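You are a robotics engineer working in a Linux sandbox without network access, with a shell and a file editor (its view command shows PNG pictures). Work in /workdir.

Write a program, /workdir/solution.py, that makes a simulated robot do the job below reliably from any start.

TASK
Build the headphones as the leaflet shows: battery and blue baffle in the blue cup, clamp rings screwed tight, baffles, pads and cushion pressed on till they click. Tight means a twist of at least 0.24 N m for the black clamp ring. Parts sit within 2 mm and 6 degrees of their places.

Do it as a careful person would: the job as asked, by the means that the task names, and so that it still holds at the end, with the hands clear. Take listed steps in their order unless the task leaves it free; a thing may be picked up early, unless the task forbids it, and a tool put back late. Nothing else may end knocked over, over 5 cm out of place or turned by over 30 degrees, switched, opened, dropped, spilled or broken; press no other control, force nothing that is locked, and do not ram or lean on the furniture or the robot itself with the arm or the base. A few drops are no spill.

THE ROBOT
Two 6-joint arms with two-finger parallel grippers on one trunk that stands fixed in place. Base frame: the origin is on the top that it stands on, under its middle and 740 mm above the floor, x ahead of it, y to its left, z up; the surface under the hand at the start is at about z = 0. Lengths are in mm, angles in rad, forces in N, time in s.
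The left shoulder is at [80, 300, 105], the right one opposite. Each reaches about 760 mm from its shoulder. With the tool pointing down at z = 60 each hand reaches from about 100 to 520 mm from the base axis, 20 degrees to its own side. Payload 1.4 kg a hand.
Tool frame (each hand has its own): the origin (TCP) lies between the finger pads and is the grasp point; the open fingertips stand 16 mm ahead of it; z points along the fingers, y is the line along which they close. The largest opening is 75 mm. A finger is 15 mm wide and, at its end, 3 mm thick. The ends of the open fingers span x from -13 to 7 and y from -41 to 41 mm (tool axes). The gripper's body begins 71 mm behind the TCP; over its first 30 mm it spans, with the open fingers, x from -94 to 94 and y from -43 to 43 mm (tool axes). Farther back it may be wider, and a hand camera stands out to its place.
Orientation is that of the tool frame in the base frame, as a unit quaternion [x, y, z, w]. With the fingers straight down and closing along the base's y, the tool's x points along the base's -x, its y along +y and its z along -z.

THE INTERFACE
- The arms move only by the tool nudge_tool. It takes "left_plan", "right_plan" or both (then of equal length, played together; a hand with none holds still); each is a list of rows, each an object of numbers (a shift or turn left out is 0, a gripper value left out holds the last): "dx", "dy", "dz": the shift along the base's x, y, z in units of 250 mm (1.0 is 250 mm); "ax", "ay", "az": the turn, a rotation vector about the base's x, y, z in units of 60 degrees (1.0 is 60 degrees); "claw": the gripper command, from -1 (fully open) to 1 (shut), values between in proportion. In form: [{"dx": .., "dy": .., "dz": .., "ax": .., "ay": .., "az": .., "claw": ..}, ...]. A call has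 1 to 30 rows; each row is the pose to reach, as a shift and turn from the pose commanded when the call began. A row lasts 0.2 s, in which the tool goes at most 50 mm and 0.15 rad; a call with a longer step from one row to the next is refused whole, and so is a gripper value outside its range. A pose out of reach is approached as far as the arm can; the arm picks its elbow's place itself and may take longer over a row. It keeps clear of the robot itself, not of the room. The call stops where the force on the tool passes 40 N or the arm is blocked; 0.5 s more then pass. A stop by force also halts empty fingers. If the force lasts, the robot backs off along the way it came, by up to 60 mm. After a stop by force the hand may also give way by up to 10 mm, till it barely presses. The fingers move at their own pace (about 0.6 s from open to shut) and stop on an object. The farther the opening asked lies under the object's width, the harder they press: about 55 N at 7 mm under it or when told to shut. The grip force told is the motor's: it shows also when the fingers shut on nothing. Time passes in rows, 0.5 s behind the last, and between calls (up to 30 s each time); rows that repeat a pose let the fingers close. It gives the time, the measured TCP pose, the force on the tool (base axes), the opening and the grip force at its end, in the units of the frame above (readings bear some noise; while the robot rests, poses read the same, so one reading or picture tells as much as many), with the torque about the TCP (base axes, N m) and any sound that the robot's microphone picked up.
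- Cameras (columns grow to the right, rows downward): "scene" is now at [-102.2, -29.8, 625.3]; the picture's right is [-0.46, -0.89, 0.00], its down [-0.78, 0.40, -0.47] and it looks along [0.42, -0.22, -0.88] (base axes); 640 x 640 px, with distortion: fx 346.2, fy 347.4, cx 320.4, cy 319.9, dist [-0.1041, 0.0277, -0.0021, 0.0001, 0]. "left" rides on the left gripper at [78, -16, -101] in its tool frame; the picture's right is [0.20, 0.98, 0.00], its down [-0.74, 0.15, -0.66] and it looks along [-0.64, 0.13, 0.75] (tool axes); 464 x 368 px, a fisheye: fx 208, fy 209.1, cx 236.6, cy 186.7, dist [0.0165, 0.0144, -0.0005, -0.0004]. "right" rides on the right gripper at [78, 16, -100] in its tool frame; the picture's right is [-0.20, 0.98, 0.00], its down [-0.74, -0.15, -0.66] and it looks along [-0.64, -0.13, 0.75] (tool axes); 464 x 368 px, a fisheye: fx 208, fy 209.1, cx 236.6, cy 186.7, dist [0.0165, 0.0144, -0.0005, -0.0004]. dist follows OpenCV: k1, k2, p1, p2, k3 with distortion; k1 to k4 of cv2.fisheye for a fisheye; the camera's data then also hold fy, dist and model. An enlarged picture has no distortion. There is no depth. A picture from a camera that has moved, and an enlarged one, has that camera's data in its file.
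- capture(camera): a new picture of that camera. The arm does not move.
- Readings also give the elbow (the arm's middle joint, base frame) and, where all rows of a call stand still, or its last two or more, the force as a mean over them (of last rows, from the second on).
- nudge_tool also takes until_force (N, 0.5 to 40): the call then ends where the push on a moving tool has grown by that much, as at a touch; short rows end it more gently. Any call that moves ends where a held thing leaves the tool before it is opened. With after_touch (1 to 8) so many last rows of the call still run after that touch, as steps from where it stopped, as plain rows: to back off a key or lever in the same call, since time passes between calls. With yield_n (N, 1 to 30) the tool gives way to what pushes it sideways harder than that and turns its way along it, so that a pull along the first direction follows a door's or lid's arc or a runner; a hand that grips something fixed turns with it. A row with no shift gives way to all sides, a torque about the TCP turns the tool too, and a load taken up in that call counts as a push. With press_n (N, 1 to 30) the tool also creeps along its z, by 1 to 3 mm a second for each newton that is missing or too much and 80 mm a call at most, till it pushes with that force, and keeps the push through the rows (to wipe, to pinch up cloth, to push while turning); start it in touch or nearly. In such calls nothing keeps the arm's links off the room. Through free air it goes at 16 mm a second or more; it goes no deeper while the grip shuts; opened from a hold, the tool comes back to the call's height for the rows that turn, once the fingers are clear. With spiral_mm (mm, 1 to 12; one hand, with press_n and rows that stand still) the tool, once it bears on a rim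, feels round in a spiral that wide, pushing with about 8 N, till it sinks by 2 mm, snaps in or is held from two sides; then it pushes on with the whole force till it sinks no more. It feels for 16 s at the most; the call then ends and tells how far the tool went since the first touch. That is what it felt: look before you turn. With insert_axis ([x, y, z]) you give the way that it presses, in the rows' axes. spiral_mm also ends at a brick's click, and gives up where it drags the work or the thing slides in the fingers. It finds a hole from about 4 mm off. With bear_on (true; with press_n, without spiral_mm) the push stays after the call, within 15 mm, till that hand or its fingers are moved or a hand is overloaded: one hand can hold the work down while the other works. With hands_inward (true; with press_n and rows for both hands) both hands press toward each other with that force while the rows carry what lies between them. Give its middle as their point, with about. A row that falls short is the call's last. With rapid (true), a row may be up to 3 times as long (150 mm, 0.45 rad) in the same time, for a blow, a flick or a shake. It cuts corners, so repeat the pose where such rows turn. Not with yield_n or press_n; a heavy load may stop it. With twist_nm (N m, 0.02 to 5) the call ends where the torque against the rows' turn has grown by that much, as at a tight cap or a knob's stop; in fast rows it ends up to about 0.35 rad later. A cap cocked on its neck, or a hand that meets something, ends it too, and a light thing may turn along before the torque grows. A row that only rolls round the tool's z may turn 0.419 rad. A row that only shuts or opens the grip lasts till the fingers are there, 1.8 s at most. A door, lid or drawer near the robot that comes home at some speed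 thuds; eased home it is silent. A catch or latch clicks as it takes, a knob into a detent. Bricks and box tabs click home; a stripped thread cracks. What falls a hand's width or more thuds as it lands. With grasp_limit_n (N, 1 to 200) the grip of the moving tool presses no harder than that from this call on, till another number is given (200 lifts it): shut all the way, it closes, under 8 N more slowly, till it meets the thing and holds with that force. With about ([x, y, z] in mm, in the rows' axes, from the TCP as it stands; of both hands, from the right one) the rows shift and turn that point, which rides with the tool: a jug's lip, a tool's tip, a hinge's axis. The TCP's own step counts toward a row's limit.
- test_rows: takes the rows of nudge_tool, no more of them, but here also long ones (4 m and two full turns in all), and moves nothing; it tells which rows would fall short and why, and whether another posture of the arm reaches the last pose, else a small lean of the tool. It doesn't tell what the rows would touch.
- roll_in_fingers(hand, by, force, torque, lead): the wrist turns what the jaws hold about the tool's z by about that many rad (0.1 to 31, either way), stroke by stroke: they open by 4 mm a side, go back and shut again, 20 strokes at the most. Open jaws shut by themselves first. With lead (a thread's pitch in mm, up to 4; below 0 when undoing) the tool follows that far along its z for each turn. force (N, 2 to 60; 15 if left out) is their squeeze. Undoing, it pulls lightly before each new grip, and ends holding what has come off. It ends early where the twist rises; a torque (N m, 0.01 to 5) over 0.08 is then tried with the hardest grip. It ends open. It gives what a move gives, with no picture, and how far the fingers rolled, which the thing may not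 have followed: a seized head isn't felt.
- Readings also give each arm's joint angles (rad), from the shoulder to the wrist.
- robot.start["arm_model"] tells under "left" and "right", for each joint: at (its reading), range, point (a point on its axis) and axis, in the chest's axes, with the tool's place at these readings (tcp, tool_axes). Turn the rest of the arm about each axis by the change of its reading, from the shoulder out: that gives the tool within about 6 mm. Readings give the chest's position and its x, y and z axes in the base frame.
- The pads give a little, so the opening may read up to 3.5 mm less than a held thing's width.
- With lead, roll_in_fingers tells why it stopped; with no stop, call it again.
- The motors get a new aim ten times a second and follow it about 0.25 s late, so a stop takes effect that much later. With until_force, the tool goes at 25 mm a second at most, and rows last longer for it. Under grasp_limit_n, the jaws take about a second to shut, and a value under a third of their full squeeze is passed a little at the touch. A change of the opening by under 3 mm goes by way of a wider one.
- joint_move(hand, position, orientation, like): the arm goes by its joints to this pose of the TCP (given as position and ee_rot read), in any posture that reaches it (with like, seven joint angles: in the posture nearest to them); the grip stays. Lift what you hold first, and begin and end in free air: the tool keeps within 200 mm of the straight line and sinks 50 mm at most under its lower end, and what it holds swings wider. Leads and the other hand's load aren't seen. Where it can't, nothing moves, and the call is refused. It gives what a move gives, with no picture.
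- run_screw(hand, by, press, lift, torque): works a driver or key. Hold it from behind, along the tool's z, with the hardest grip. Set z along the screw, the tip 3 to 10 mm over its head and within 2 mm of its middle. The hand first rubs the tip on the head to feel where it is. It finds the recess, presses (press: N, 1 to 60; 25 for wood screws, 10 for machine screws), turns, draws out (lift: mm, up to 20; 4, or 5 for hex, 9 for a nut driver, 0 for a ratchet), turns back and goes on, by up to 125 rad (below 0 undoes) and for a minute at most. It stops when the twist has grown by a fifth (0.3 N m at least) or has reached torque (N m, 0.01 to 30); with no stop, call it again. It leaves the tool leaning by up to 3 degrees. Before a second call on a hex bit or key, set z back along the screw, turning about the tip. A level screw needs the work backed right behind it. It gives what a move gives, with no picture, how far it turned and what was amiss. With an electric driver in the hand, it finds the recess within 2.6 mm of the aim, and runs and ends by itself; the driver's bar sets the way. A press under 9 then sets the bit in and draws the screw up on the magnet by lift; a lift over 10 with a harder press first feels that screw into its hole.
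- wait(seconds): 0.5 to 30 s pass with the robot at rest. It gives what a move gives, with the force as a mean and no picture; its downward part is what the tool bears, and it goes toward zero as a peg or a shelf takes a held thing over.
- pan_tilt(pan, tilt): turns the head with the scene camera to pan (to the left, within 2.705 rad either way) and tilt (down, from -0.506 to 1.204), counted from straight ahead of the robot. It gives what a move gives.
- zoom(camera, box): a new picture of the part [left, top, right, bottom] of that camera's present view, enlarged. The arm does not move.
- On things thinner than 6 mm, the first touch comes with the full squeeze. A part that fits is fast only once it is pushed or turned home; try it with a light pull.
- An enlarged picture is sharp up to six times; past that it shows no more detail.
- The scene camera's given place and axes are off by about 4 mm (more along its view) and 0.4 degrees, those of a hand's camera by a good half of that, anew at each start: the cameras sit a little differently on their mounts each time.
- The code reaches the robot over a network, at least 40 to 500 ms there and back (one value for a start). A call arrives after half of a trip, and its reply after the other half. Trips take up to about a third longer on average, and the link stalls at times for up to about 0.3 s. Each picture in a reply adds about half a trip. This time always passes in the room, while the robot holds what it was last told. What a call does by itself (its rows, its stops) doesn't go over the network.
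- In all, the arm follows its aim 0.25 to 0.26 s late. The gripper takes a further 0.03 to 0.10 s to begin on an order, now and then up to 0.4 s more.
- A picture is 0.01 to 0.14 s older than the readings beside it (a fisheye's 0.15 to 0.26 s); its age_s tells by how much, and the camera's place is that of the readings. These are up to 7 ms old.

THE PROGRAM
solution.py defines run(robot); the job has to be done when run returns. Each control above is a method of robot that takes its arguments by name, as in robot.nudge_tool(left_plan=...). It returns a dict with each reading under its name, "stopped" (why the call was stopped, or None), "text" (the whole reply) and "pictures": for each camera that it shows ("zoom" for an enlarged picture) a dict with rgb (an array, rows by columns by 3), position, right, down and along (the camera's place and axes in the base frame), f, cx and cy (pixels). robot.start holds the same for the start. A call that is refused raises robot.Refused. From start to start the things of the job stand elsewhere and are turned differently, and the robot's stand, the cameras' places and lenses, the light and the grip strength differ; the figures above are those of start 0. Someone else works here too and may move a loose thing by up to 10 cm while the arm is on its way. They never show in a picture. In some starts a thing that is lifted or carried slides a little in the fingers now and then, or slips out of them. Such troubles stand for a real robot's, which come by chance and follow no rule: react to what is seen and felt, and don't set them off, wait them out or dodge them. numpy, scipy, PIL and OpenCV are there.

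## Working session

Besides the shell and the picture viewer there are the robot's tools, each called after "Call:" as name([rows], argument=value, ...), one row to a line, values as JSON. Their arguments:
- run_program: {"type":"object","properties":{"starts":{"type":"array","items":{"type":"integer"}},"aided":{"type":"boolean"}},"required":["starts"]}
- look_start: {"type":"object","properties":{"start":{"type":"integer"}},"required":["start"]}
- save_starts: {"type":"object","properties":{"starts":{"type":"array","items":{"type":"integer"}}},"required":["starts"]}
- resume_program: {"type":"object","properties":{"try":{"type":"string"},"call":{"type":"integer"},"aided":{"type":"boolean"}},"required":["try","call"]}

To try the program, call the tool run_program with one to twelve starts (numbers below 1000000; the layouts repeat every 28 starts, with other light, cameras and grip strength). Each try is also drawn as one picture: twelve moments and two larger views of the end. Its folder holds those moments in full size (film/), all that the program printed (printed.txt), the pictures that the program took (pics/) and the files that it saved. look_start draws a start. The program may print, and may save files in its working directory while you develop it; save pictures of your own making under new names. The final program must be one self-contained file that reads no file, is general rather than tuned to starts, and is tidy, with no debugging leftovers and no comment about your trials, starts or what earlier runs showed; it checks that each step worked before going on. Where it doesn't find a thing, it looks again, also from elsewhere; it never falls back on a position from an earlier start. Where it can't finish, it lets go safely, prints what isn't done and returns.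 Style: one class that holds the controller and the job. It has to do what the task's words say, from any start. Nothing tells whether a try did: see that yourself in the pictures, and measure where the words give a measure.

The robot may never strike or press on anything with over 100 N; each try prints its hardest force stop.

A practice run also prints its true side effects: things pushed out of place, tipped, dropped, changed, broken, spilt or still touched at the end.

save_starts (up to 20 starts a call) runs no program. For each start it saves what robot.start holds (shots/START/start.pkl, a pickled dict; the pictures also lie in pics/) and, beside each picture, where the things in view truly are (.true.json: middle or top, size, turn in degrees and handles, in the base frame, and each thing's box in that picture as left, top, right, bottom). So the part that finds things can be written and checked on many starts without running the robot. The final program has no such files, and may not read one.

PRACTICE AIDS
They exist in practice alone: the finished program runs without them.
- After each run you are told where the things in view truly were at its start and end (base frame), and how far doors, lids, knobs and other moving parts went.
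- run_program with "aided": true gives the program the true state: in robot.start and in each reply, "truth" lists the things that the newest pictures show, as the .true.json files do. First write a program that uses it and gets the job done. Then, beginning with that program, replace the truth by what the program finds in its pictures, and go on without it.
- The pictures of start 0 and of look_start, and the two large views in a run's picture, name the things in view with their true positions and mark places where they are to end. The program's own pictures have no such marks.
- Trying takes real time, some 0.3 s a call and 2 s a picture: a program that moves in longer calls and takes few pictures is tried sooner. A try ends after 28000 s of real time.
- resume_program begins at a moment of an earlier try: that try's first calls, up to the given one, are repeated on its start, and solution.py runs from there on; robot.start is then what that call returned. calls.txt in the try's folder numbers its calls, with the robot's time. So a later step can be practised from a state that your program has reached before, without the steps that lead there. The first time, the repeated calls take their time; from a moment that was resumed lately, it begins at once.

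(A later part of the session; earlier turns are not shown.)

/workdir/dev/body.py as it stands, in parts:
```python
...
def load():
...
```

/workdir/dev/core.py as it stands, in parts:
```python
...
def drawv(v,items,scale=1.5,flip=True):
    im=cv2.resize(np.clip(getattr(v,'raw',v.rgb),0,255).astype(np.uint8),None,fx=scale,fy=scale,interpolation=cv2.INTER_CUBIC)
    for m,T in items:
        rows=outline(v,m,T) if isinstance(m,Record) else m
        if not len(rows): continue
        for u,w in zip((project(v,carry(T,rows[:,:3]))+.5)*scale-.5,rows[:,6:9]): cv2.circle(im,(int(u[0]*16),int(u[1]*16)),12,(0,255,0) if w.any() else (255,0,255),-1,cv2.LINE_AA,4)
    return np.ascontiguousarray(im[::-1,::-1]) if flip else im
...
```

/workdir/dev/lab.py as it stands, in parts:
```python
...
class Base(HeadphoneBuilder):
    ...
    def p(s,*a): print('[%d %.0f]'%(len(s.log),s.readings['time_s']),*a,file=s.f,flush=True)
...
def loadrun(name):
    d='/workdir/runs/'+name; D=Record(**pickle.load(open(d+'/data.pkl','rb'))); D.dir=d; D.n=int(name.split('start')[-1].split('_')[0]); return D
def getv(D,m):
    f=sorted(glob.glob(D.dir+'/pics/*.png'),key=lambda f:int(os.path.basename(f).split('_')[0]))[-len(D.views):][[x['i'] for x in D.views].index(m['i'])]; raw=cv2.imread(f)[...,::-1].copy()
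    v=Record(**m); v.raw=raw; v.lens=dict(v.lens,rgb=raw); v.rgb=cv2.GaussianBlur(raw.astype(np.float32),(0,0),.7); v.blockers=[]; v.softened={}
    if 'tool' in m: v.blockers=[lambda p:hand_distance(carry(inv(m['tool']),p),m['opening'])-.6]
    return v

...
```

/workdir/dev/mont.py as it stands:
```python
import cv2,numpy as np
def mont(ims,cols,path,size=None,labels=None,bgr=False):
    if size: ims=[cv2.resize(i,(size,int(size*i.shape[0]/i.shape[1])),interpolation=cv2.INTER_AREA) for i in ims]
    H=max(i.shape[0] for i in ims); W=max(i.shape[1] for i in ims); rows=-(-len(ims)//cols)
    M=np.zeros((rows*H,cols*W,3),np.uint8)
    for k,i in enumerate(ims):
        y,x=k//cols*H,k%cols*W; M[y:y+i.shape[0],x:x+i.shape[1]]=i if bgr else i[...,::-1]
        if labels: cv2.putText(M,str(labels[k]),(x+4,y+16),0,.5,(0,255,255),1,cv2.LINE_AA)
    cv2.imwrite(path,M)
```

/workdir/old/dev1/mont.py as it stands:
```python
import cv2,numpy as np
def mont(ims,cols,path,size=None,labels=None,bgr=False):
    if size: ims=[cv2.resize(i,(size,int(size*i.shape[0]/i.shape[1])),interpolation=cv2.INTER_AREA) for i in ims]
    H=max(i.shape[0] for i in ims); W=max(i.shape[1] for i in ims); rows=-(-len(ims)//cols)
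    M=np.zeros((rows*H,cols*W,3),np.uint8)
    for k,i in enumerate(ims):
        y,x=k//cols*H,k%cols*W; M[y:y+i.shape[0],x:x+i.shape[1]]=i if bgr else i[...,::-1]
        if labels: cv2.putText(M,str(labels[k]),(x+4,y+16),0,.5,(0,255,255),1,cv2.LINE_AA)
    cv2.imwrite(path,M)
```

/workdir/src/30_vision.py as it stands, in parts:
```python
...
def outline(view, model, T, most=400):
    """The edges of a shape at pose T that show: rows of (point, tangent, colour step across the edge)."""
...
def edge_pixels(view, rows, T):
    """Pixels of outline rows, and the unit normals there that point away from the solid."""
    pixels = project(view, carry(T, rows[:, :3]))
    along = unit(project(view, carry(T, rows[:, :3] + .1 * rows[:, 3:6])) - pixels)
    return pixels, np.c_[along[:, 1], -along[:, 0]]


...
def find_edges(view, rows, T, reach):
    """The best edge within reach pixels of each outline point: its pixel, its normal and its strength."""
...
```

```bash
cd /workdir; for k in 86 89 98 87 91 105 95 101 96 100 108 110; do echo "== $k $(tail -1 runs/031_start$k/log.txt)"; awk '/STEP/{s=$4" "$5" "$6} /SETBACK/{print s" :: "$0}' runs/031_start$k/log.txt | cut -c1-230; done
```

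```text
== 86 [816 1698] END cpu 164 [('cushion', 'band')]
assemble driver red :: [253 504] SETBACK the driver does not go into its place []
assemble cushion band :: [685 1382] SETBACK no way for the arm to get there ['set_down', 'bring']
assemble cushion band :: [732 1488] SETBACK the cushion is not where it was ['approach', 'approach', 'see']
assemble cushion band :: [751 1538] SETBACK no way for the arm to get there ['set_down', 'bring']
assemble cushion band :: [799 1643] SETBACK the cushion is not where it was ['approach', 'approach', 'see']
assemble cushion band :: [816 1698] SETBACK the cushion has moved ['pick']
== 89 [858 1633] END cpu 178 [('cushion', 'band')]
assemble cushion band :: [640 1182] SETBACK no way for the arm to get there ['set_down', 'bring']
assemble cushion band :: [674 1249] SETBACK no way for the arm to get there ['set_down', 'bring']
assemble cushion band :: [722 1346] SETBACK the cushion is not where it was ['approach', 'approach', 'see']
assemble cushion band :: [768 1450] SETBACK no way for the arm to get there ['set_down', 'bring']
assemble cushion band :: [858 1633] SETBACK no way for the arm to get there ['set_down', 'bring']
== 98 [779 1296] END cpu 119 []
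assemble blue baffle :: [257 416] SETBACK the blue baffle has slid in the fingers ['insert', 'sight', 'sight', 'check_hold']
assemble red baffle :: [305 489] SETBACK the red baffle is not where it was ['approach', 'approach', 'see']
== 87 [149 227] END cpu 42 [('felt', 'red')]
assemble module red :: [101 161] SETBACK the module is not where it was ['approach', 'approach', 'see']
assemble felt red :: [138 217] SETBACK the right arm stopped short: out of reach ['approach', 'approach', 'travel', 'follow', 'follow']
== 91 [829 1293] END cpu 115 []
assemble cushion band :: [735 1161] SETBACK no way for the arm to get there ['insert', 'bring']
assemble cushion band :: [761 1196] SETBACK no way for the arm to get there ['insert', 'bring']
assemble cushion band :: [785 1227] SETBACK no way for the arm to get there ['insert', 'bring']
== 105 [796 1296] END cpu 134 []
assemble blue baffle :: [222 349] SETBACK the blue baffle has slid in the fingers ['insert', 'sight', 'sight', 'check_hold']
assemble cushion band :: [709 1165] SETBACK no way for the arm to get there ['set_down', 'bring']
assemble cushion band :: [790 1284] SETBACK the place of the cushion is not to be made out ['insert', 'sight']
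== 95 [789 1462] END cpu 159 []
assemble battery blue :: [101 212] SETBACK the battery does not go into its place []
assemble felt blue :: [205 388] SETBACK the felt is not where it was ['approach', 'approach', 'see']
assemble cushion band :: [702 1311] SETBACK the cushion is not in the fingers ['pick', 'pick']
assemble cushion band :: [722 1345] SETBACK no way for the arm to get there ['set_down', 'bring']
== 101 [797 1576] END cpu 150 []
assemble pad blue :: [586 1155] SETBACK the right arm stopped short: stopped in row 15 (right hand): the held thing left the tool; the commanded pose is now the measured one ['insert', 'bring', 'travel', 'follow', 'follow']
assemble pad blue :: [593 1162] SETBACK the pad is not where it was ['approach', 'approach', 'see']
== 96 [714 1371] END cpu 134 []
assemble driver blue :: [295 555] SETBACK the driver is not where it was ['approach', 'approach', 'see']
== 100 [720 1355] END cpu 166 [('cushion', 'band')]
assemble pad red :: [613 1106] SETBACK the right arm stopped short: stopped in row 8 (right hand): the held thing left the tool; the commanded pose is now the measured one ['insert', 'bring', 'travel', 'follow', 'follow']
assemble pad red :: [623 1125] SETBACK the pad is not where it was ['approach', 'approach', 'see']
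assemble cushion band :: [679 1252] SETBACK the cushion is not where it was ['approach', 'approach', 'see']
assemble cushion band :: [688 1278] SETBACK the cushion is not where it was ['approach', 'approach', 'see']
assemble cushion band :: [696 1296] SETBACK the cushion is not where it was ['approach', 'approach', 'see']
assemble cushion band :: [707 1328] SETBACK the cushion is not where it was ['pick', 'pick', 'see']
assemble cushion band :: [720 1355] SETBACK the cushion is not in the fingers ['pick', 'pick']
== 108 [385 708] END cpu 94 [('felt', 'blue')]
assemble battery blue :: [88 169] SETBACK the battery does not go into its place []
assemble battery blue :: [134 254] SETBACK the battery does not go into its place []
assemble battery blue :: [181 340] SETBACK the battery does not go into its place []
assemble battery blue :: [226 424] SETBACK the battery does not go into its place []
assemble felt red :: [317 587] SETBACK no way for the arm to get there ['insert', 'bring']
assemble felt blue :: [365 674] SETBACK no way for the arm to get there ['approach', 'approach']
assemble felt blue :: [370 683] SETBACK no way for the arm to get there ['approach', 'approach']
assemble felt blue :: [375 692] SETBACK no way for the arm to get there ['approach', 'approach']
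assemble felt blue :: [380 699] SETBACK no way for the arm to get there ['approach', 'approach']
assemble felt blue :: [385 708] SETBACK no way for the arm to get there ['approach', 'approach']
== 110 [785 1514] END cpu 136 [('cushion', 'band')]
assemble cushion band :: [681 1297] SETBACK no way for the arm to get there ['set_down', 'bring']
assemble cushion band :: [729 1392] SETBACK the cushion is not where it was ['approach', 'approach', 'see']
assemble cushion band :: [740 1423] SETBACK the cushion is not where it was ['approach', 'approach', 'see']
assemble cushion band :: [771 1484] SETBACK the cushion is not where it was ['approach', 'approach', 'see']
assemble cushion band :: [785 1514] SETBACK the cushion is not where it was ['approach', 'approach', 'see']
```

```bash
cd /workdir; cat > dev/st <<'E'
#!/bin/bash
# st RUN_START 'step pattern' [lines] [width]
awk -v p="STEP.*$2" '/STEP/{f=($0~p)} f' /workdir/runs/$1*/log.txt | grep -v "${V:- fix . .* True}" | sed 's/\.0,/,/g; s/\.0)/)/g; s/\.0]/]/g; s/  */ /g; s/\. / /g; s/\[ /[/g; s/hand would fall short//' | cut -c1-${4:-170} | head -${3:-40}
E
chmod +x dev/st; dev/st 031_start86 cushion 34; echo; dev/st 031_start91 cushion 30
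```

```text
[673 1348] STEP assemble cushion band cpu 96
[678 1368] see cushion right 0.88 [1.6 -6.8 -9.7 -2.3 2.4 -1.3] tilt 93 dz -8.4
[678 1368] option right cost 7.5 pick 1.1 pitch 1.57 at [327 -354 20.] stop [336 -135 10.]
[680 1373] see cushion right 0.69 [-0.9 1.4 -9.4 0.7 1.8 0.6] tilt 95 dz -10.1
[685 1382] held 0.66 [-0 0.4 -1.6 -2.2 0 -0.1] 30.5
[685 1382] SETBACK no way for the arm to get there ['set_down', 'bring']
[707 1430] see cushion right 0.90 [-2.3 0.3 -10.2 -0.5 -18.7 3.1] tilt 92 dz -6.1
[710 1438] see cushion right 0.87 [2.7 -0 -5.9 -0.3 0.5 -0.5] tilt 92 dz -6.1
[710 1438] option right cost 5.6 pick 0.3 pitch 1.57 at [309 -273 27.] stop [276 -135 10.]
[712 1441] see cushion right 0.76 [-2 0.5 -6.5 0.2 -2.9 0.3] tilt 92 dz -6.3
[716 1448] held 0.90 [-2.2 0.3 0.7 -0.9 2.7 0.7] 30.0
[732 1488] see FAILED cushion [271.29 -133.12 24.79] [([271, -125, 27], 90)]
[732 1488] SETBACK the cushion is not where it was ['approach', 'approach', 'see']
[742 1518] see cushion right 0.83 [-8.5 5 -7.4 -0.3 -8 9.4] tilt 91 dz -3.2
[745 1528] see cushion right 0.76 [1 -1 -2.7 -1.2 -0.4 0.2] tilt 90 dz -2.2
[745 1528] option right cost 5.0 pick 0.1 pitch 1.57 at [265 -126 28.] stop [391 -135 10.]
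[747 1531] see cushion right 0.77 [-0.3 0.1 -3 -0.1 -0.1 -0.2] tilt 90 dz -3.0
[751 1538] held 0.74 [-1.4 -0.2 -1.7 0 -0.4 0.7] 30.2
[751 1538] SETBACK no way for the arm to get there ['set_down', 'bring']
[775 1590] see cushion right 0.75 [-0.1 -0.8 0.2 -1.1 0.6 0.4] tilt 89 dz -1.4
[775 1590] option right cost 5.0 pick 0.1 pitch 1.57 at [273 -133 28.] stop [391 -135 10.]
[777 1592] see cushion right 0.76 [-0.1 -0.2 -2.4 0 -0.5 0.5] tilt 89 dz -2.2
[782 1601] held 0.66 [-0.8 0.1 -0.3 -1 -0.6 1 ] 29.9
[785 1608] SLID [-1.6 -0.7 2.2 -0.1 -2.5 -0.7]
[799 1643] see FAILED cushion [393.29 -133.18 28.08] [([407, -124, 27], 90)]
[799 1643] SETBACK the cushion is not where it was ['approach', 'approach', 'see']
[801 1649] ! nudge_tool None {'left hand out of reach, approached as far as the arm can': "row 2 (row 2: the arm can't take that pose from this posture; short by 9.0 mm a
[810 1680] see cushion right 0.63 [-11.4 -32.4 -2.9 -9.2 4.8 174.3] tilt 90 dz -2.5
[814 1696] see cushion right 0.52 [4.2 -4.3 -3.9 -5.8 -2.6 -0.9] tilt 93 dz -6.3
[814 1696] option right cost 6.2 pick 0.8 pitch 1.57 at [402 -121 29.] stop [296 -135 10.]
[816 1698] see cushion right 0.67 [-5.6 5.9 -8.6 6.5 8.9 -0.1] tilt 94 dz -7.8
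[816 1698] SETBACK the cushion has moved ['pick']
[816 1698] ^^^^^^
 File "/workdir/dev/lab.py", line 86, in pick

[718 1128] STEP assemble cushion band cpu 95
[722 1140] see cushion right 0.60 [0.2 -8.3 -8.7 -98.8 62.6 -134.1] tilt 0 dz -3.8
[727 1153] see cushion right 0.65 [-2.1 -1.4 -3.8 0 -0 -0.3] tilt 0 dz -3.8
[727 1153] option right cost 6.0 pick 1.0 pitch 0.20 at [448 -432 28.] stop None
[729 1154] see cushion right 0.59 [0.4 1 -3.4 0 0 0.1] tilt 0 dz -3.4
[735 1161] held 0.61 [0.3 -0.6 -0.1 1 -0.5 3.9] 19.0
[735 1161] SETBACK no way for the arm to get there ['insert', 'bring']
[753 1187] see cushion right 0.61 [-0 -2.2 -1.1 -0.9 1.2 1.2] tilt 1 dz -2.7
[753 1187] option right cost 5.2 pick 0.3 pitch 0.20 at [401 -373 28.] stop None
[755 1190] see cushion right 0.58 [0.1 1.9 -3.4 -0 0.1 0.5] tilt 2 dz -3.5
[761 1196] held 0.61 [-1.1 -0.7 0.3 0.4 -1 0.9] 19.3
[761 1196] SETBACK no way for the arm to get there ['insert', 'bring']
[779 1220] see cushion right 0.59 [-1.6 -0.5 -2 0.1 0.2 0 ] tilt 2 dz -2.9
[779 1220] option right cost 5.4 pick 0.2 pitch 0.20 at [400 -373 28.] stop None
[781 1222] see cushion right 0.61 [0.1 0.4 -3.5 0.2 0.1 0.2] tilt 2 dz -3.5
[785 1227] held 0.60 [-1.4 -0.6 0 0.1 -1.2 1.3] 19.4
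[785 1227] SETBACK no way for the arm to get there ['insert', 'bring']
[803 1249] see cushion right 0.65 [1.1 0.2 -2.8 0.7 -0.7 -0.1] tilt 0 dz -2.7
[803 1249] option right cost 5.3 pick 0.2 pitch 0.20 at [402 -372 28.] stop None
[805 1251] see cushion right 0.58 [-1 0 -2 -1.1 1 0.4] tilt 2 dz -3.0
[810 1257] held 0.62 [-1 0.2 -0.3 -1.7 -0.4 1.8] 19.3
[814 1263] SLID [0.2 -0 0.2 -0.2 0.6 0.2]
[814 1263] off 0.63 [-2.6 -2.1 29.6 -1 0.6 -0.3]
[817 1265] off 0.75 [-2.7 -1.5 22.1 -0.8 0.6 -0.2]
[822 1279] ! nudge_tool None {'heard': 'snap'}
```

```bash
cd /workdir; for k in 98 105 95 101; do dev/st 031_start$k cushion 22 140 | grep -v STEP; echo; done
```

```text
[731 1210] see cushion right 0.94 [-2.7 -5.4 -3.2 -0.8 2.1 0.9] tilt 90 dz -2.5
[731 1210] option right cost 5.6 pick 0.3 pitch 1.57 at [377 -353 20.] stop [377 -189 10.]
[733 1215] see cushion right 0.94 [-0.5 0.2 -2.3 -0.2 0.4 0.2] tilt 89 dz -2.3
[739 1224] held 0.84 [-0.2 -0.5 -0.4 1.2 0.3 0.1] 29.9
[751 1248] see cushion right 0.68 [-1.1 -3.4 -4 -2.1 4.1 0.7] tilt 43 dz -4.0
[751 1248] option right cost 18.5 pick 5.1 pitch 0.60 at [379 -195 27.] stop None
[753 1250] see cushion right 0.67 [-1.1 1.9 -3.6 -0 0.3 0.3] tilt 44 dz -3.6
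[757 1257] held 0.53 [-0.6 -0.3 -1.5 0.2 -0.3 0.4] 19.2
[761 1262] off 0.56 [-0.2 0.7 27.4 -0.5 0.3 0.4]
[764 1264] off 0.56 [-1 -0.3 23.5 -0.6 0.5 0.2]
[770 1280] ! nudge_tool None {'heard': 'snap'}
[775 1288] ! nudge_tool None {'right hand out of reach, approached as far as the arm can': "row 2 (row 2: the arm can't take that pose from 

[700 1150] see cushion right 0.88 [36.6 8.1 3.1 -3.5 48.1 -169.5] tilt 91 dz 0.8
[703 1159] see cushion right 0.91 [0.8 1.1 0.9 0 0.1 0.4] tilt 91 dz 1.0
[703 1159] option right cost 7.9 pick 0.1 pitch 1.57 at [331 -555 19.] stop [348 -470 10.]
[705 1160] see cushion right 0.91 [1.1 0.2 1.4 -0.1 -0 0.1] tilt 91 dz 1.4
[709 1165] held 0.71 [-0.9 -0.5 -1.2 0.6 -0.4 0.5] 29.9
[709 1165] SETBACK no way for the arm to get there ['set_down', 'bring']
[727 1194] see cushion right 0.87 [-5.8 0.1 -2.3 -10.4 -21.3 0.5] tilt 90 dz 2.4
[730 1200] see cushion right 0.89 [1.3 -0.9 1.6 -0.6 0.6 -0.2] tilt 89 dz 1.8
[730 1200] option right cost 4.6 pick 0.0 pitch 1.57 at [337 -472 27.] stop [345 -349 10.]
[732 1202] see cushion right 0.89 [0.6 1.3 1.1 -0.6 0.1 0.3] tilt 89 dz 1.2
[737 1208] held 0.75 [0.6 -0.3 -0.1 -0.3 -0.4 0.5] 29.9
[740 1212] SLID [-0.8 -0.6 1.4 0.3 -1.2 -0.2]
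[749 1226] see cushion right 0.60 [-0.8 -0.3 -3.9 1.9 4.7 -1.1] tilt 44 dz -2.7
[749 1226] option right cost 5.7 pick 3.6 pitch 0.20 at [344 -352 28.] stop None
[751 1228] see cushion right 0.57 [-0.7 1.2 -1.8 -0.5 0.2 0.5] tilt 44 dz -1.8
[757 1236] held 0.60 [-2.1 -0.8 -0.7 1.2 -0.7 1.8] 18.9
[761 1242] off 0.67 [-0.9 0.1 31.8 0.1 0.1 -0.1]
[764 1244] off 0.70 [-0.8 -0.5 25.5 -0.2 0.1 0.1]
[769 1258] ! nudge_tool None {'heard': 'snap'}
[771 1260] ! nudge_tool None {'heard': 'pop'}
[778 1273] see cushion right 0.66 [0.3 -1.9 0.4 0.2 -0.1 -0.3] tilt 0 dz -0.1

[696 1300] see cushion right 0.67 [-9.9 -12.7 3 -0.5 -1.9 -0.7] tilt 90 dz 0.1
[696 1300] option right cost 26.1 pick 14.2 pitch 1.32 at [537 -611 19.] stop [403 -439 10.]
[698 1305] see cushion right 0.69 [2 -2.3 4.9 0.3 -0.5 -0 ] tilt 90 dz 4.8
[702 1311] SETBACK the cushion is not in the fingers ['pick', 'pick']
[709 1321] see cushion right 0.75 [1.4 -0.4 -6.7 11.7 2 6.6] tilt 91 dz -0.0
[712 1330] see cushion right 0.74 [0 -2.5 1 0.6 -0.4 -0.1] tilt 91 dz 1.1
[715 1336] see cushion right 0.70 [0.1 1.9 -0.2 -0.4 0.3 0.2] tilt 91 dz -0.3
[715 1336] option right cost 26.7 pick 14.7 pitch 1.32 at [539 -618 20.] stop [383 -459 10.]
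[717 1338] see cushion right 0.70 [-0.2 0.2 -0.3 -0.1 -0.1 0.1] tilt 91 dz -0.4
[722 1345] held 0.16 [0.2 -1.8 -4.3 14.2 0.1 -0.1] 31.4
[722 1345] SETBACK no way for the arm to get there ['set_down', 'bring']
[723 1347] ! nudge_tool None {'right hand out of reach, approached as far as the arm can': "row 4 (row 4: the arm can't take that pose from 
[740 1377] see cushion right 0.79 [-1.4 2 -5.6 3.8 -13.5 4.6] tilt 92 dz 1.8
[743 1384] see cushion right 0.93 [0 0.5 1.1 0.3 -0.5 0.1] tilt 91 dz 1.5
[743 1384] option right cost 5.4 pick 0.1 pitch 1.57 at [379 -531 27.] stop [340 -498 10.]
[745 1385] see cushion right 0.97 [-0.1 -0 1.5 0.1 0.1 0 ] tilt 91 dz 1.5
[750 1393] held 0.94 [-0.2 0.2 0 -0.4 -0.1 0.1] 29.9
[762 1412] see cushion right 0.55 [1 0.5 0.9 0.6 3.7 0.2] tilt 44 dz 2.6
[762 1412] option right cost 6.5 pick 4.1 pitch 0.20 at [342 -498 27.] stop None
[764 1415] see cushion right 0.58 [-0.8 -1.5 2.8 -0.1 -0 -0.1] tilt 45 dz 2.8
[770 1424] held 0.57 [-0.1 -0.4 -1.2 0.1 0.8 -2.1] 19.1

[684 1349] see cushion right 0.75 [-1.4 -1.4 2.4 0.5 -1.9 1.2] tilt 86 dz 3.3
[684 1349] option right cost 17.8 pick 5.9 pitch 1.57 at [481 -565 19.] stop [358 -502 23.]
[686 1354] see cushion right 0.56 [-1.4 0.3 5 -0.7 0.5 0.2] tilt 86 dz 4.6
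[692 1365] held 0.61 [-4.4 0.4 -0.4 -0.2 -0.7 -0.8] 30.2
[704 1393] see cushion right 0.92 [2 2.3 -3.3 -9.2 11.3 -0.4] tilt 90 dz 2.2
[707 1403] see cushion right 0.90 [-0.3 0.6 1.1 -0.6 0.9 0.3] tilt 90 dz 1.0
[707 1403] option right cost 5.7 pick 0.4 pitch 1.57 at [371 -509 27.] stop [226 -496 10.]
[709 1405] see cushion right 0.86 [0.1 0.1 0.7 -0.3 -0.3 0 ] tilt 90 dz 0.9
[713 1412] held 0.93 [-0.3 0.3 0.1 -0.8 -0 0.1] 29.8
[725 1437] see cushion right 0.73 [-0.5 -1.1 6.9 -29 38.3 -0.9] tilt 90 dz 0.8
[729 1447] see cushion right 0.83 [1.6 0.8 1.3 -0.3 1.2 -1.2] tilt 92 dz 0.7
[729 1447] option right cost 5.4 pick 0.1 pitch 1.57 at [236 -489 27.] stop [226 -496 10.]
[731 1449] see cushion right 0.88 [0.6 0 0 -0.3 -0.3 0.5] tilt 91 dz 0.1
[735 1456] held 0.91 [0.1 0.3 0 -1 -0.3 0.5] 30.1
[747 1479] see cushion right 0.71 [-0.7 -0.4 7 -29.7 38.2 -0.3] tilt 91 dz 0.4
[751 1488] see cushion right 0.83 [2 0.6 1.2 -0.4 1 -1.1] tilt 92 dz 0.7
[751 1488] option right cost 5.4 pick 0.1 pitch 1.57 at [236 -488 27.] stop [226 -496 10.]
[753 1490] see cushion right 0.92 [1 0.4 -0.5 -0 -0.8 0.4] tilt 91 dz -0.2
[759 1500] held 0.90 [0.3 0.3 -0.3 -1 0.2 0.2] 29.8
[771 1523] see cushion right 0.55 [-3.6 -2.2 -0.1 1.1 3.8 1.4] tilt 45 dz 1.9
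[771 1523] option right cost 4.5 pick 3.9 pitch 0.00 at [222 -497 27.] stop None
```

```bash
cd /workdir; for k in 89 100 110; do dev/st 031_start$k cushion 26 140 | grep -v STEP; echo; done
```

```text
[631 1166] see cushion right 0.89 [16.2 27.1 -6.3 -38.5 18 -174.1] tilt 89 dz -5.6
[634 1174] see cushion right 0.87 [1.3 -1.5 -4.9 0.3 0.1 -0.2] tilt 89 dz -5.0
[634 1174] option right cost 18.8 pick 4.0 pitch 1.57 at [494 -97 17.] stop [285 11 10.]
[636 1176] see cushion right 0.85 [-0.3 -0.1 -5.6 0.1 -0.2 -0.1] tilt 89 dz -5.6
[640 1182] held 0.61 [-0.4 -0.3 -0.7 0.2 -0.2 -0 ] 29.9
[640 1182] SETBACK no way for the arm to get there ['set_down', 'bring']
[664 1230] see cushion right 0.73 [-5.6 -3.2 -2.8 11.3 -18.1 0.7] tilt 90 dz -1.0
[667 1240] see cushion right 0.87 [2.4 -0.1 -2.6 -1.4 2.9 -0.4] tilt 90 dz -2.3
[667 1240] option right cost 6.0 pick 0.5 pitch 1.57 at [362 -52 27.] stop [365 -8 10.]
[669 1241] see cushion right 0.82 [-0.5 0.6 -2.4 0.4 0.2 0.2] tilt 91 dz -2.6
[674 1249] held 0.66 [-1.5 -0.3 -0.7 0.3 -0.1 0.5] 30.1
[674 1249] SETBACK no way for the arm to get there ['set_down', 'bring']
[679 1254] SLID [-0.2 -0.5 0.7 1.9 -0.3 -0.1]
[698 1295] see cushion right 0.81 [-1.9 0.2 0.1 0.5 0.1 0.5] tilt 91 dz -1.7
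[698 1295] option right cost 8.3 pick 0.5 pitch 1.57 at [326 -46 27.] stop [325 -29 10.]
[700 1298] see cushion right 0.83 [0.5 -0.3 -1.9 0.5 0 0 ] tilt 91 dz -2.1
[706 1306] held 0.79 [-1.3 -0.3 -0.2 0.3 -0.3 0.4] 30.1
[709 1312] SLID [-0.4 -0.5 0.8 1.3 -0.5 -0 ]
[722 1346] see FAILED cushion [327.84 -27.25 25.97] [([335, -19, 27], 90)]
[722 1346] SETBACK the cushion is not where it was ['approach', 'approach', 'see']
[732 1374] see cushion right 0.83 [-3.1 5 -2.9 0.3 3.1 0.9] tilt 93 dz -4.3
[732 1374] option right cost 6.0 pick 1.0 pitch 1.57 at [335 -21 28.] stop [308 -10 10.]
[734 1377] see cushion right 0.93 [0.6 0.4 -4.7 0.3 -0.5 0 ] tilt 92 dz -4.4
[738 1383] held 0.70 [-1.2 0.1 -0.5 0.6 -0.1 0.4] 30.0
[753 1418] see cushion left 0.76 [-2.1 0.7 12.9 -49.7 -6.2 -2.3] tilt 92 dz -0.1

[670 1229] see cushion right 0.48 [11.1 5.6 7.1 -113 -14.2 134.8] tilt 91 dz -1.1
[674 1238] see cushion right 0.61 [-0.2 -0.5 0.1 0.3 0.9 0 ] tilt 90 dz 0.5
[679 1252] see FAILED cushion [539.19 -233.68 15.17] [([539, -225, 15], 90)]
[679 1252] SETBACK the cushion is not where it was ['approach', 'approach', 'see']
[688 1278] see FAILED cushion [538.13 -247.53 14.82] [([539, -225, 15], 90)]
[688 1278] SETBACK the cushion is not where it was ['approach', 'approach', 'see']
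[696 1296] see FAILED cushion [538.6 -233.52 15.95] [([539, -225, 15], 90)]
[696 1296] SETBACK the cushion is not where it was ['approach', 'approach', 'see']
[700 1315] see cushion right 0.49 [-17.6 -3.3 2 -10.4 85.5 -1.2] tilt 94 dz -6.7
[704 1326] see cushion right 0.51 [0.3 1.9 -6.9 2.2 -1.4 0.4] tilt 93 dz -6.1
[704 1326] option right cost 14.1 pick 9.7 pitch 1.82 at [539 -234 15.] stop [375 -69 10.]
[707 1328] see FAILED cushion [539.45 -233.72 15.41] [([539, -225, 15], 90)]
[707 1328] SETBACK the cushion is not where it was ['pick', 'pick', 'see']
[714 1343] see cushion right 0.59 [0 2.2 8.9 1.1 -1.6 0 ] tilt 90 dz 9.6
[714 1343] option right cost 14.3 pick 9.8 pitch 1.82 at [540 -224 15.] stop [355 -49 10.]
[716 1348] see cushion right 0.56 [0 1.1 9.3 0.5 -0.8 0 ] tilt 89 dz 9.4
[720 1355] SETBACK the cushion is not in the fingers ['pick', 'pick']
[720 1355] held %.2f'%LAST[0].score,(change(inv(o.hold),a.held)*D6).round(1),a.opening); s.views[-1].update(name=part.name,found=s.tool(a)@a
 ~~~~~~~~~~~~^^^^^^^^^^^^^
 File "SRC", line 1371, in pick
 self.feel(arm)
 ~~~~~~~~~^^^^^
 File "SRC", line 1168, in feel
 raise Setback(f'the {arm.part.name} is not in the fingers')
RuntimeError: the cushion is not in the fingers

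[673 1282] see cushion right 0.88 [10.8 -10.3 -14.7 -3.1 -0.5 -1.2] tilt 97 dz -4.9
[673 1282] option right cost 9.3 pick 3.5 pitch 1.57 at [515 -240 17.] stop [354 -90 10.]
[675 1288] see cushion right 0.89 [-0.8 0.8 -4.7 -0.3 0.3 0.3] tilt 97 dz -4.6
[681 1297] held 0.61 [-2.3 -0.4 -4 1.2 -0.2 0.1] 30.1
[681 1297] SETBACK no way for the arm to get there ['set_down', 'bring']
[682 1299] ! nudge_tool None {'right hand out of reach, approached as far as the arm can': 'row 5 (row 5: joint 4 at its end (1 is at the sh
[705 1342] see cushion right 0.94 [-2 0.6 -5.9 -6.7 0.3 0.1] tilt 90 dz -4.0
[705 1342] option right cost 5.2 pick 0.1 pitch 1.57 at [394 -166 27.] stop [354 -70 10.]
[707 1346] see cushion right 0.90 [0.8 -0.7 -3.8 -0.3 -0.1 -0.2] tilt 89 dz -3.8
[713 1355] held 0.78 [-0.4 -0.4 -0.4 0.7 -0 0.5] 30.2
[729 1392] see FAILED cushion [356.56 -68.68 25.9 ] [([365, -68, 27], 90)]
[729 1392] SETBACK the cushion is not where it was ['approach', 'approach', 'see']
[740 1423] see FAILED cushion [381.45 -77.35 26.88] [([365, -68, 27], 90)]
[740 1423] SETBACK the cushion is not where it was ['approach', 'approach', 'see']
[748 1441] see cushion right 0.50 [2.2 0.3 -3.6 3.2 2.2 -2 ] tilt 93 dz -5.2
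[748 1441] option right cost 5.1 pick 0.5 pitch 1.57 at [368 -65 30.] stop [376 -51 10.]
[750 1444] see cushion right 0.52 [0.6 -0.7 -5.6 2.2 0.4 -0.2] tilt 94 dz -6.9
[755 1452] held 0.41 [-2 0.5 0.7 1.1 0.8 -1.2] 30.2
[771 1484] see FAILED cushion [374.36 -51.96 30.14] [([395, -136, 28], 180)]
[771 1484] SETBACK the cushion is not where it was ['approach', 'approach', 'see']
[781 1507] see cushion right 0.47 [-17 -6.9 -14.4 -7 -8.5 22.8] tilt 10 dz -17.6
[785 1514] see FAILED cushion [380.08 -132.55 32.2 ] [([395, -136, 28], 180)]
[785 1514] SETBACK the cushion is not where it was ['approach', 'approach', 'see']
[785 1514] r().see(arm,part); s.p(' see',part.name,arm.name,'%.2f'%LAST[0].score,(change(P,r)*D6).round(1),'tilt %.0f'%np.degrees(tilt(r)),'
 ~~~~~~~~~~~^^^^^^^^^^
```

```bash
cd /workdir; cat > /tmp/t.py <<'E'
from lab import *
from mont import mont
ims=[];lab=[]
for k,ii in ((86,(731,798,810,816)),(89,(721,)),(100,(670,674,678,704,706,714,716)),(110,(728,739,748,750))):
    D=loadrun('031_start%d'%k)
    for i in ii:
        m=[m for m in D.views if m['i']==i]
        if not m: print(k,i,'none'); continue
        m=m[0]; v=getv(D,m); items=[(KINDS['cushion'].model,m['found'])] if 'found' in m else []
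        ims.append(drawv(v,items,1,True)); lab.append('%d %d'%(k,i))
mont(ims,4,'/tmp/a.png',size=380,labels=lab)
for k in (86,89,100,110,98,91,105,95,101,96):
    D=loadrun('031_start%d'%k); last=None; out=[]
    for m in D.views:
        for t in m['truth'] or []:
            if 'leaflet' in t['name'] and (last is None or norm(np.array(t['centre'])-last)>1.5): last=np.array(t['centre']); out.append((m['i'],m['tag'],t['centre'][:2],t['yaw']))
    print(k,out)
E
PYTHONPATH=$PYTHONPATH:dev python3 /tmp/t.py
```

```text
86 [(393, 'ring', [633.0, 60.0], -90.0)]
89 [(373, 'ring', [583.0, 245.0], -91.0)]
100 [(480, 'ring', [625.0, 165.0], -90.0)]
110 [(16, '', [625.0, 165.0], -90.0)]
98 [(708, 'pad', [629.0, 53.0], -92.0)]
91 [(294, 'driver', [627.0, -52.0], -89.0)]
105 [(432, 'ring', [628.0, -89.0], -91.0)]
95 [(696, 'cushion', [629.0, -233.0], -91.0)]
101 [(15, '', [581.0, -292.0], -89.0)]
96 [(262, 'driver', [625.0, 65.0], -90.0)]
```

View /tmp/a.png

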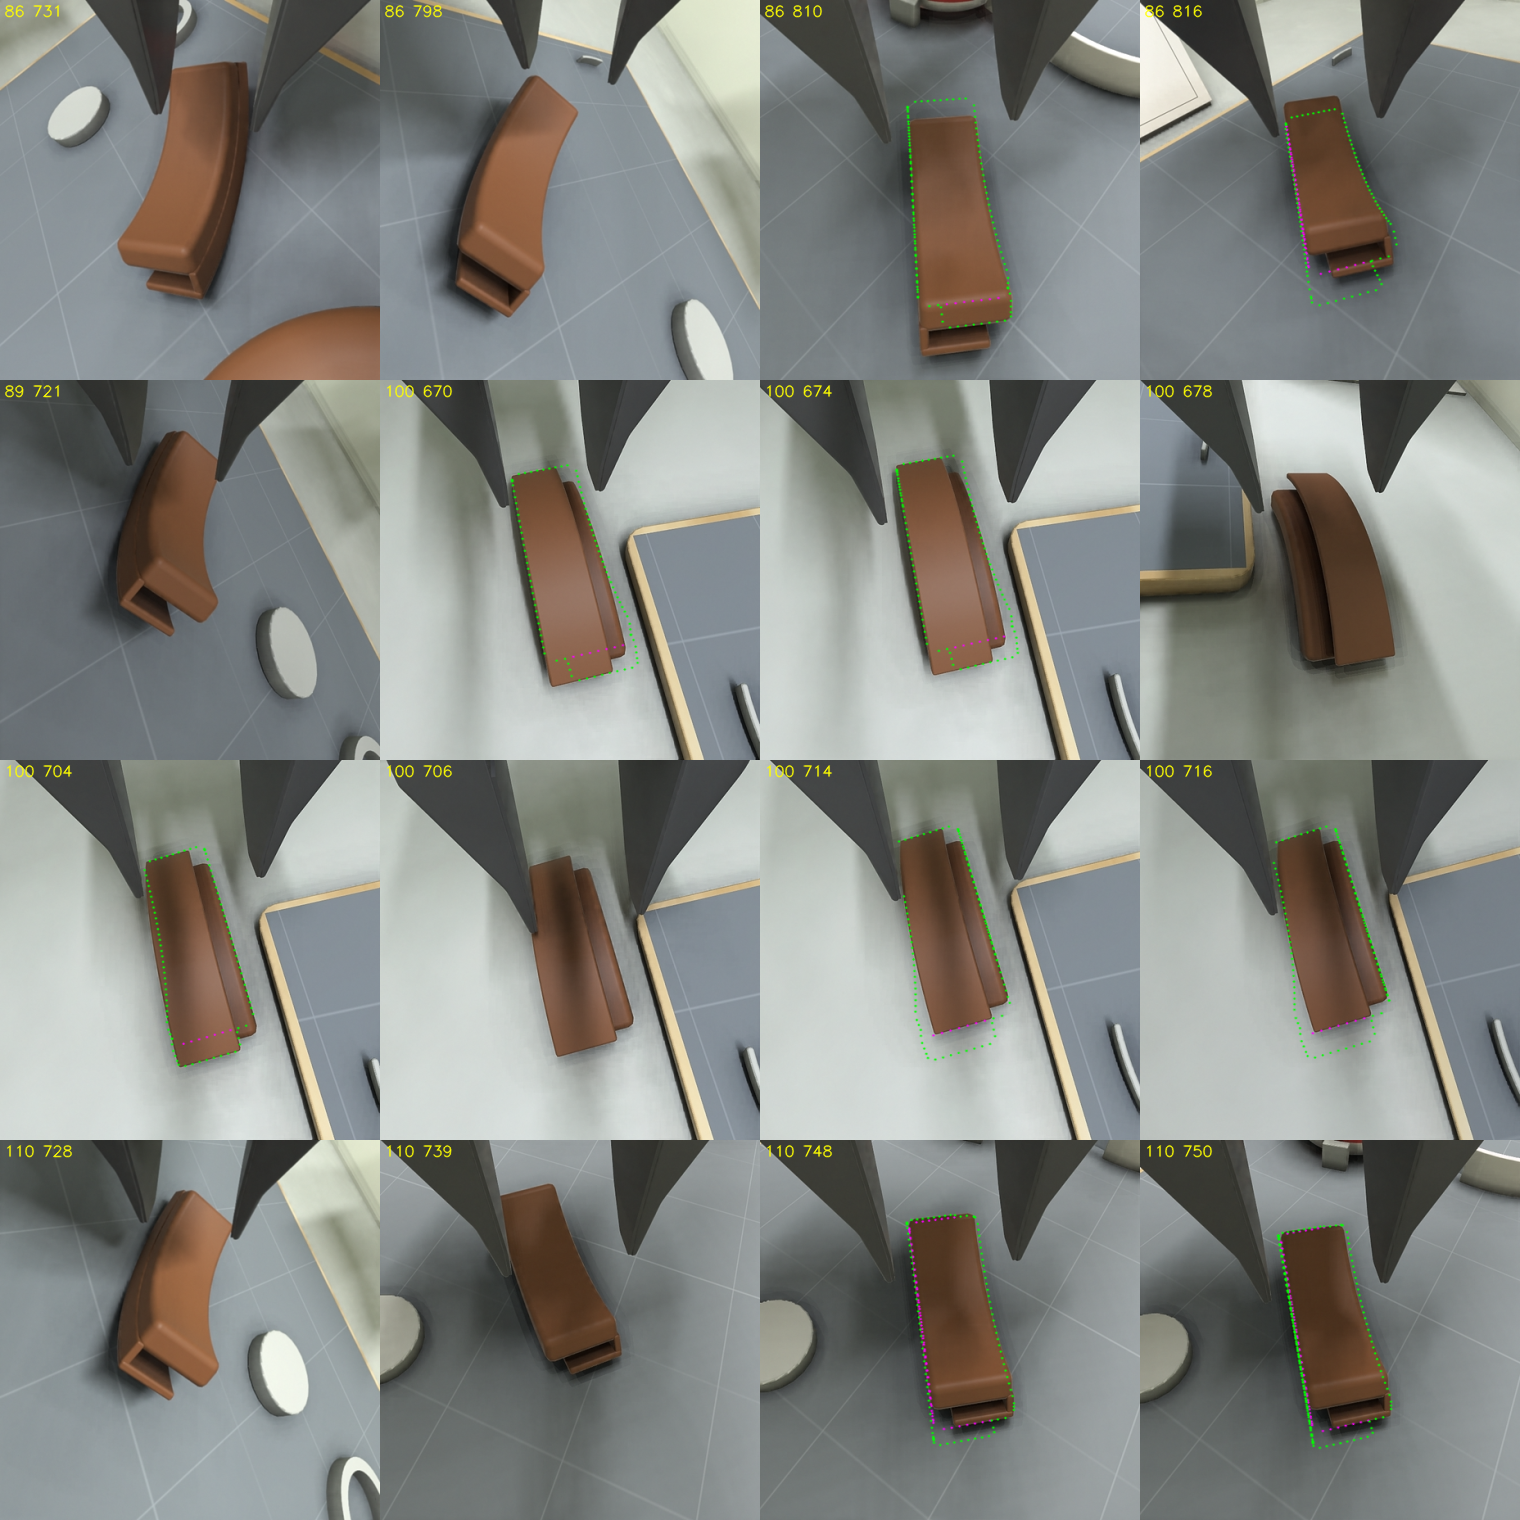

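```bash
cd /workdir; cat > /tmp/t.py <<'E'
from lab import *
LAY=pickle.load(open('/workdir/dev/layouts.pkl','rb'))
R={}
for d in sorted(glob.glob('/workdir/runs/0[23]*/data.pkl')):
    name=d.split('/')[-2]
    try: D=pickle.load(open(d,'rb')); V=D['views']
    except Exception as e: continue
    n=int(name.split('start')[-1].split('_')[0]); last=None; F=np.array(LAY[n%28][0])
    for m in V:
        for t in m.get('truth') or []:
            if 'leaflet' in t['name'] and (last is None or norm(np.array(t['centre'])-last)>1.5): last=np.array(t['centre']); R.setdefault(n%28,[]).append((name[:3],m['i'],(last[:2]-F).astype(int).tolist(),int(t['yaw'])))
for n in range(28):
    for f in glob.glob('/workdir/shots/%d/pics/*.true.json'%n):
        import json; J=json.load(open(f)); J=J if isinstance(J,list) else J.get('things',[])
        for t in J:
            if 'leaflet' in t['name']: R.setdefault(n,[]).append(('shot',(np.array(t['centre'][:2])-LAY[n][0]).astype(int).tolist()))
    if n in R: print(n,R[n])
print([(n,t['centre'],t['tilt'],t['yaw']) for n in range(28) for k,t in LAY[n][1] if k=='cushion' and t['tilt']>30])
E
PYTHONPATH=$PYTHONPATH:dev python3 /tmp/t.py | cut -c1-400
```

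```text
0 [('029', 15, [272, 16], -91)]
2 [('031', 393, [275, -5], -90)]
5 [('029', 385, [275, 30], -91), ('031', 373, [275, 30], -91)]
7 [('029', 317, [269, -17], -89), ('031', 294, [269, -17], -89)]
8 [('026', 84, [265, -34], -90), ('028', 76, [265, -34], -90), ('028', 530, [267, -35], -90)]
11 [('031', 696, [271, 2], -91)]
12 [('031', 262, [267, 0], -90)]
13 [('026', 156, [275, 15], -90), ('028', 203, [275, 15], -90)]
14 [('031', 708, [271, -12], -92)]
16 [('031', 480, [267, 0], -90)]
17 [('031', 15, [273, -7], -89)]
18 [('026', 155, [267, 0], -90), ('028', 133, [267, 0], -90)]
20 [('027', 267, [272, 9], -90)]
21 [('031', 432, [270, 46], -91)]
25 [('026', 107, [267, 0], -90), ('027', 195, [267, 0], -90), ('028', 115, [267, 0], -90)]
26 [('031', 16, [267, 0], -90)]
[(2, [332.0, -354.0, 20.0], 91, -128.0), (5, [492.0, -94.0, 17.0], 90, 149.0), (11, [540.0, -599.0, 17.0], 89, 9.0), (14, [375.0, -352.0, 21.0], 90, 124.0), (16, [539.0, -225.0, 15.0], 90, 93.0), (17, [480.0, -553.0, 20.0], 85, 13.0), (21, [329.0, -554.0, 20.0], 92, 96.0), (26, [514.0, -245.0, 17.0], 97, -128.0)]
```

```bash
cd /workdir; cat > /tmp/t.py <<'E'
from lab import *
from mont import mont
ims=[];lab=[]
def marks(v,model,T):
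    rows=outline(v,model,T); f,n,s=find_edges(v,rows,T,2); p,_=edge_pixels(v,rows,T); im=cv2.resize(v.raw,None,fx=2,fy=2,interpolation=cv2.INTER_CUBIC); ok=abs(dot(f-p,n))<.8
    for a,b,c in zip(p,s,ok): cv2.circle(im,tuple((a*2+.5).round().astype(int).tolist()),2,(0,255,0) if c and b>5 else (255,255,0) if c and b>1.5 else (255,0,0),-1)
    lo=np.maximum(p.min(0)*2-30,0).astype(int); hi=(p.max(0)*2+30).astype(int); w=max(hi-lo); c=(lo+hi)//2; im=cv2.getRectSubPix(im,(int(w),int(w)),tuple(c.astype(float).tolist()))
    return cv2.resize(im[::-1,::-1],(520,520))
for k,ii in ((91,(727,735,817)),(98,(751,757,733))):
    D=loadrun('031_start%d'%k)
    for i in ii:
        m=[m for m in D.views if m['i']==i][0]; v=getv(D,m); T=m.get('found',None)
        if T is None: T=m['fixed']@inv(m['mount'])@m['held']; v.pose=m['fixed']
        ims.append(marks(v,KINDS['cushion'].model,T)); lab.append('%d %d'%(k,i))
mont(ims,3,'/tmp/a.png',size=520,labels=lab)
E
PYTHONPATH=$PYTHONPATH:dev python3 /tmp/t.py
```

```text
(no output)
```

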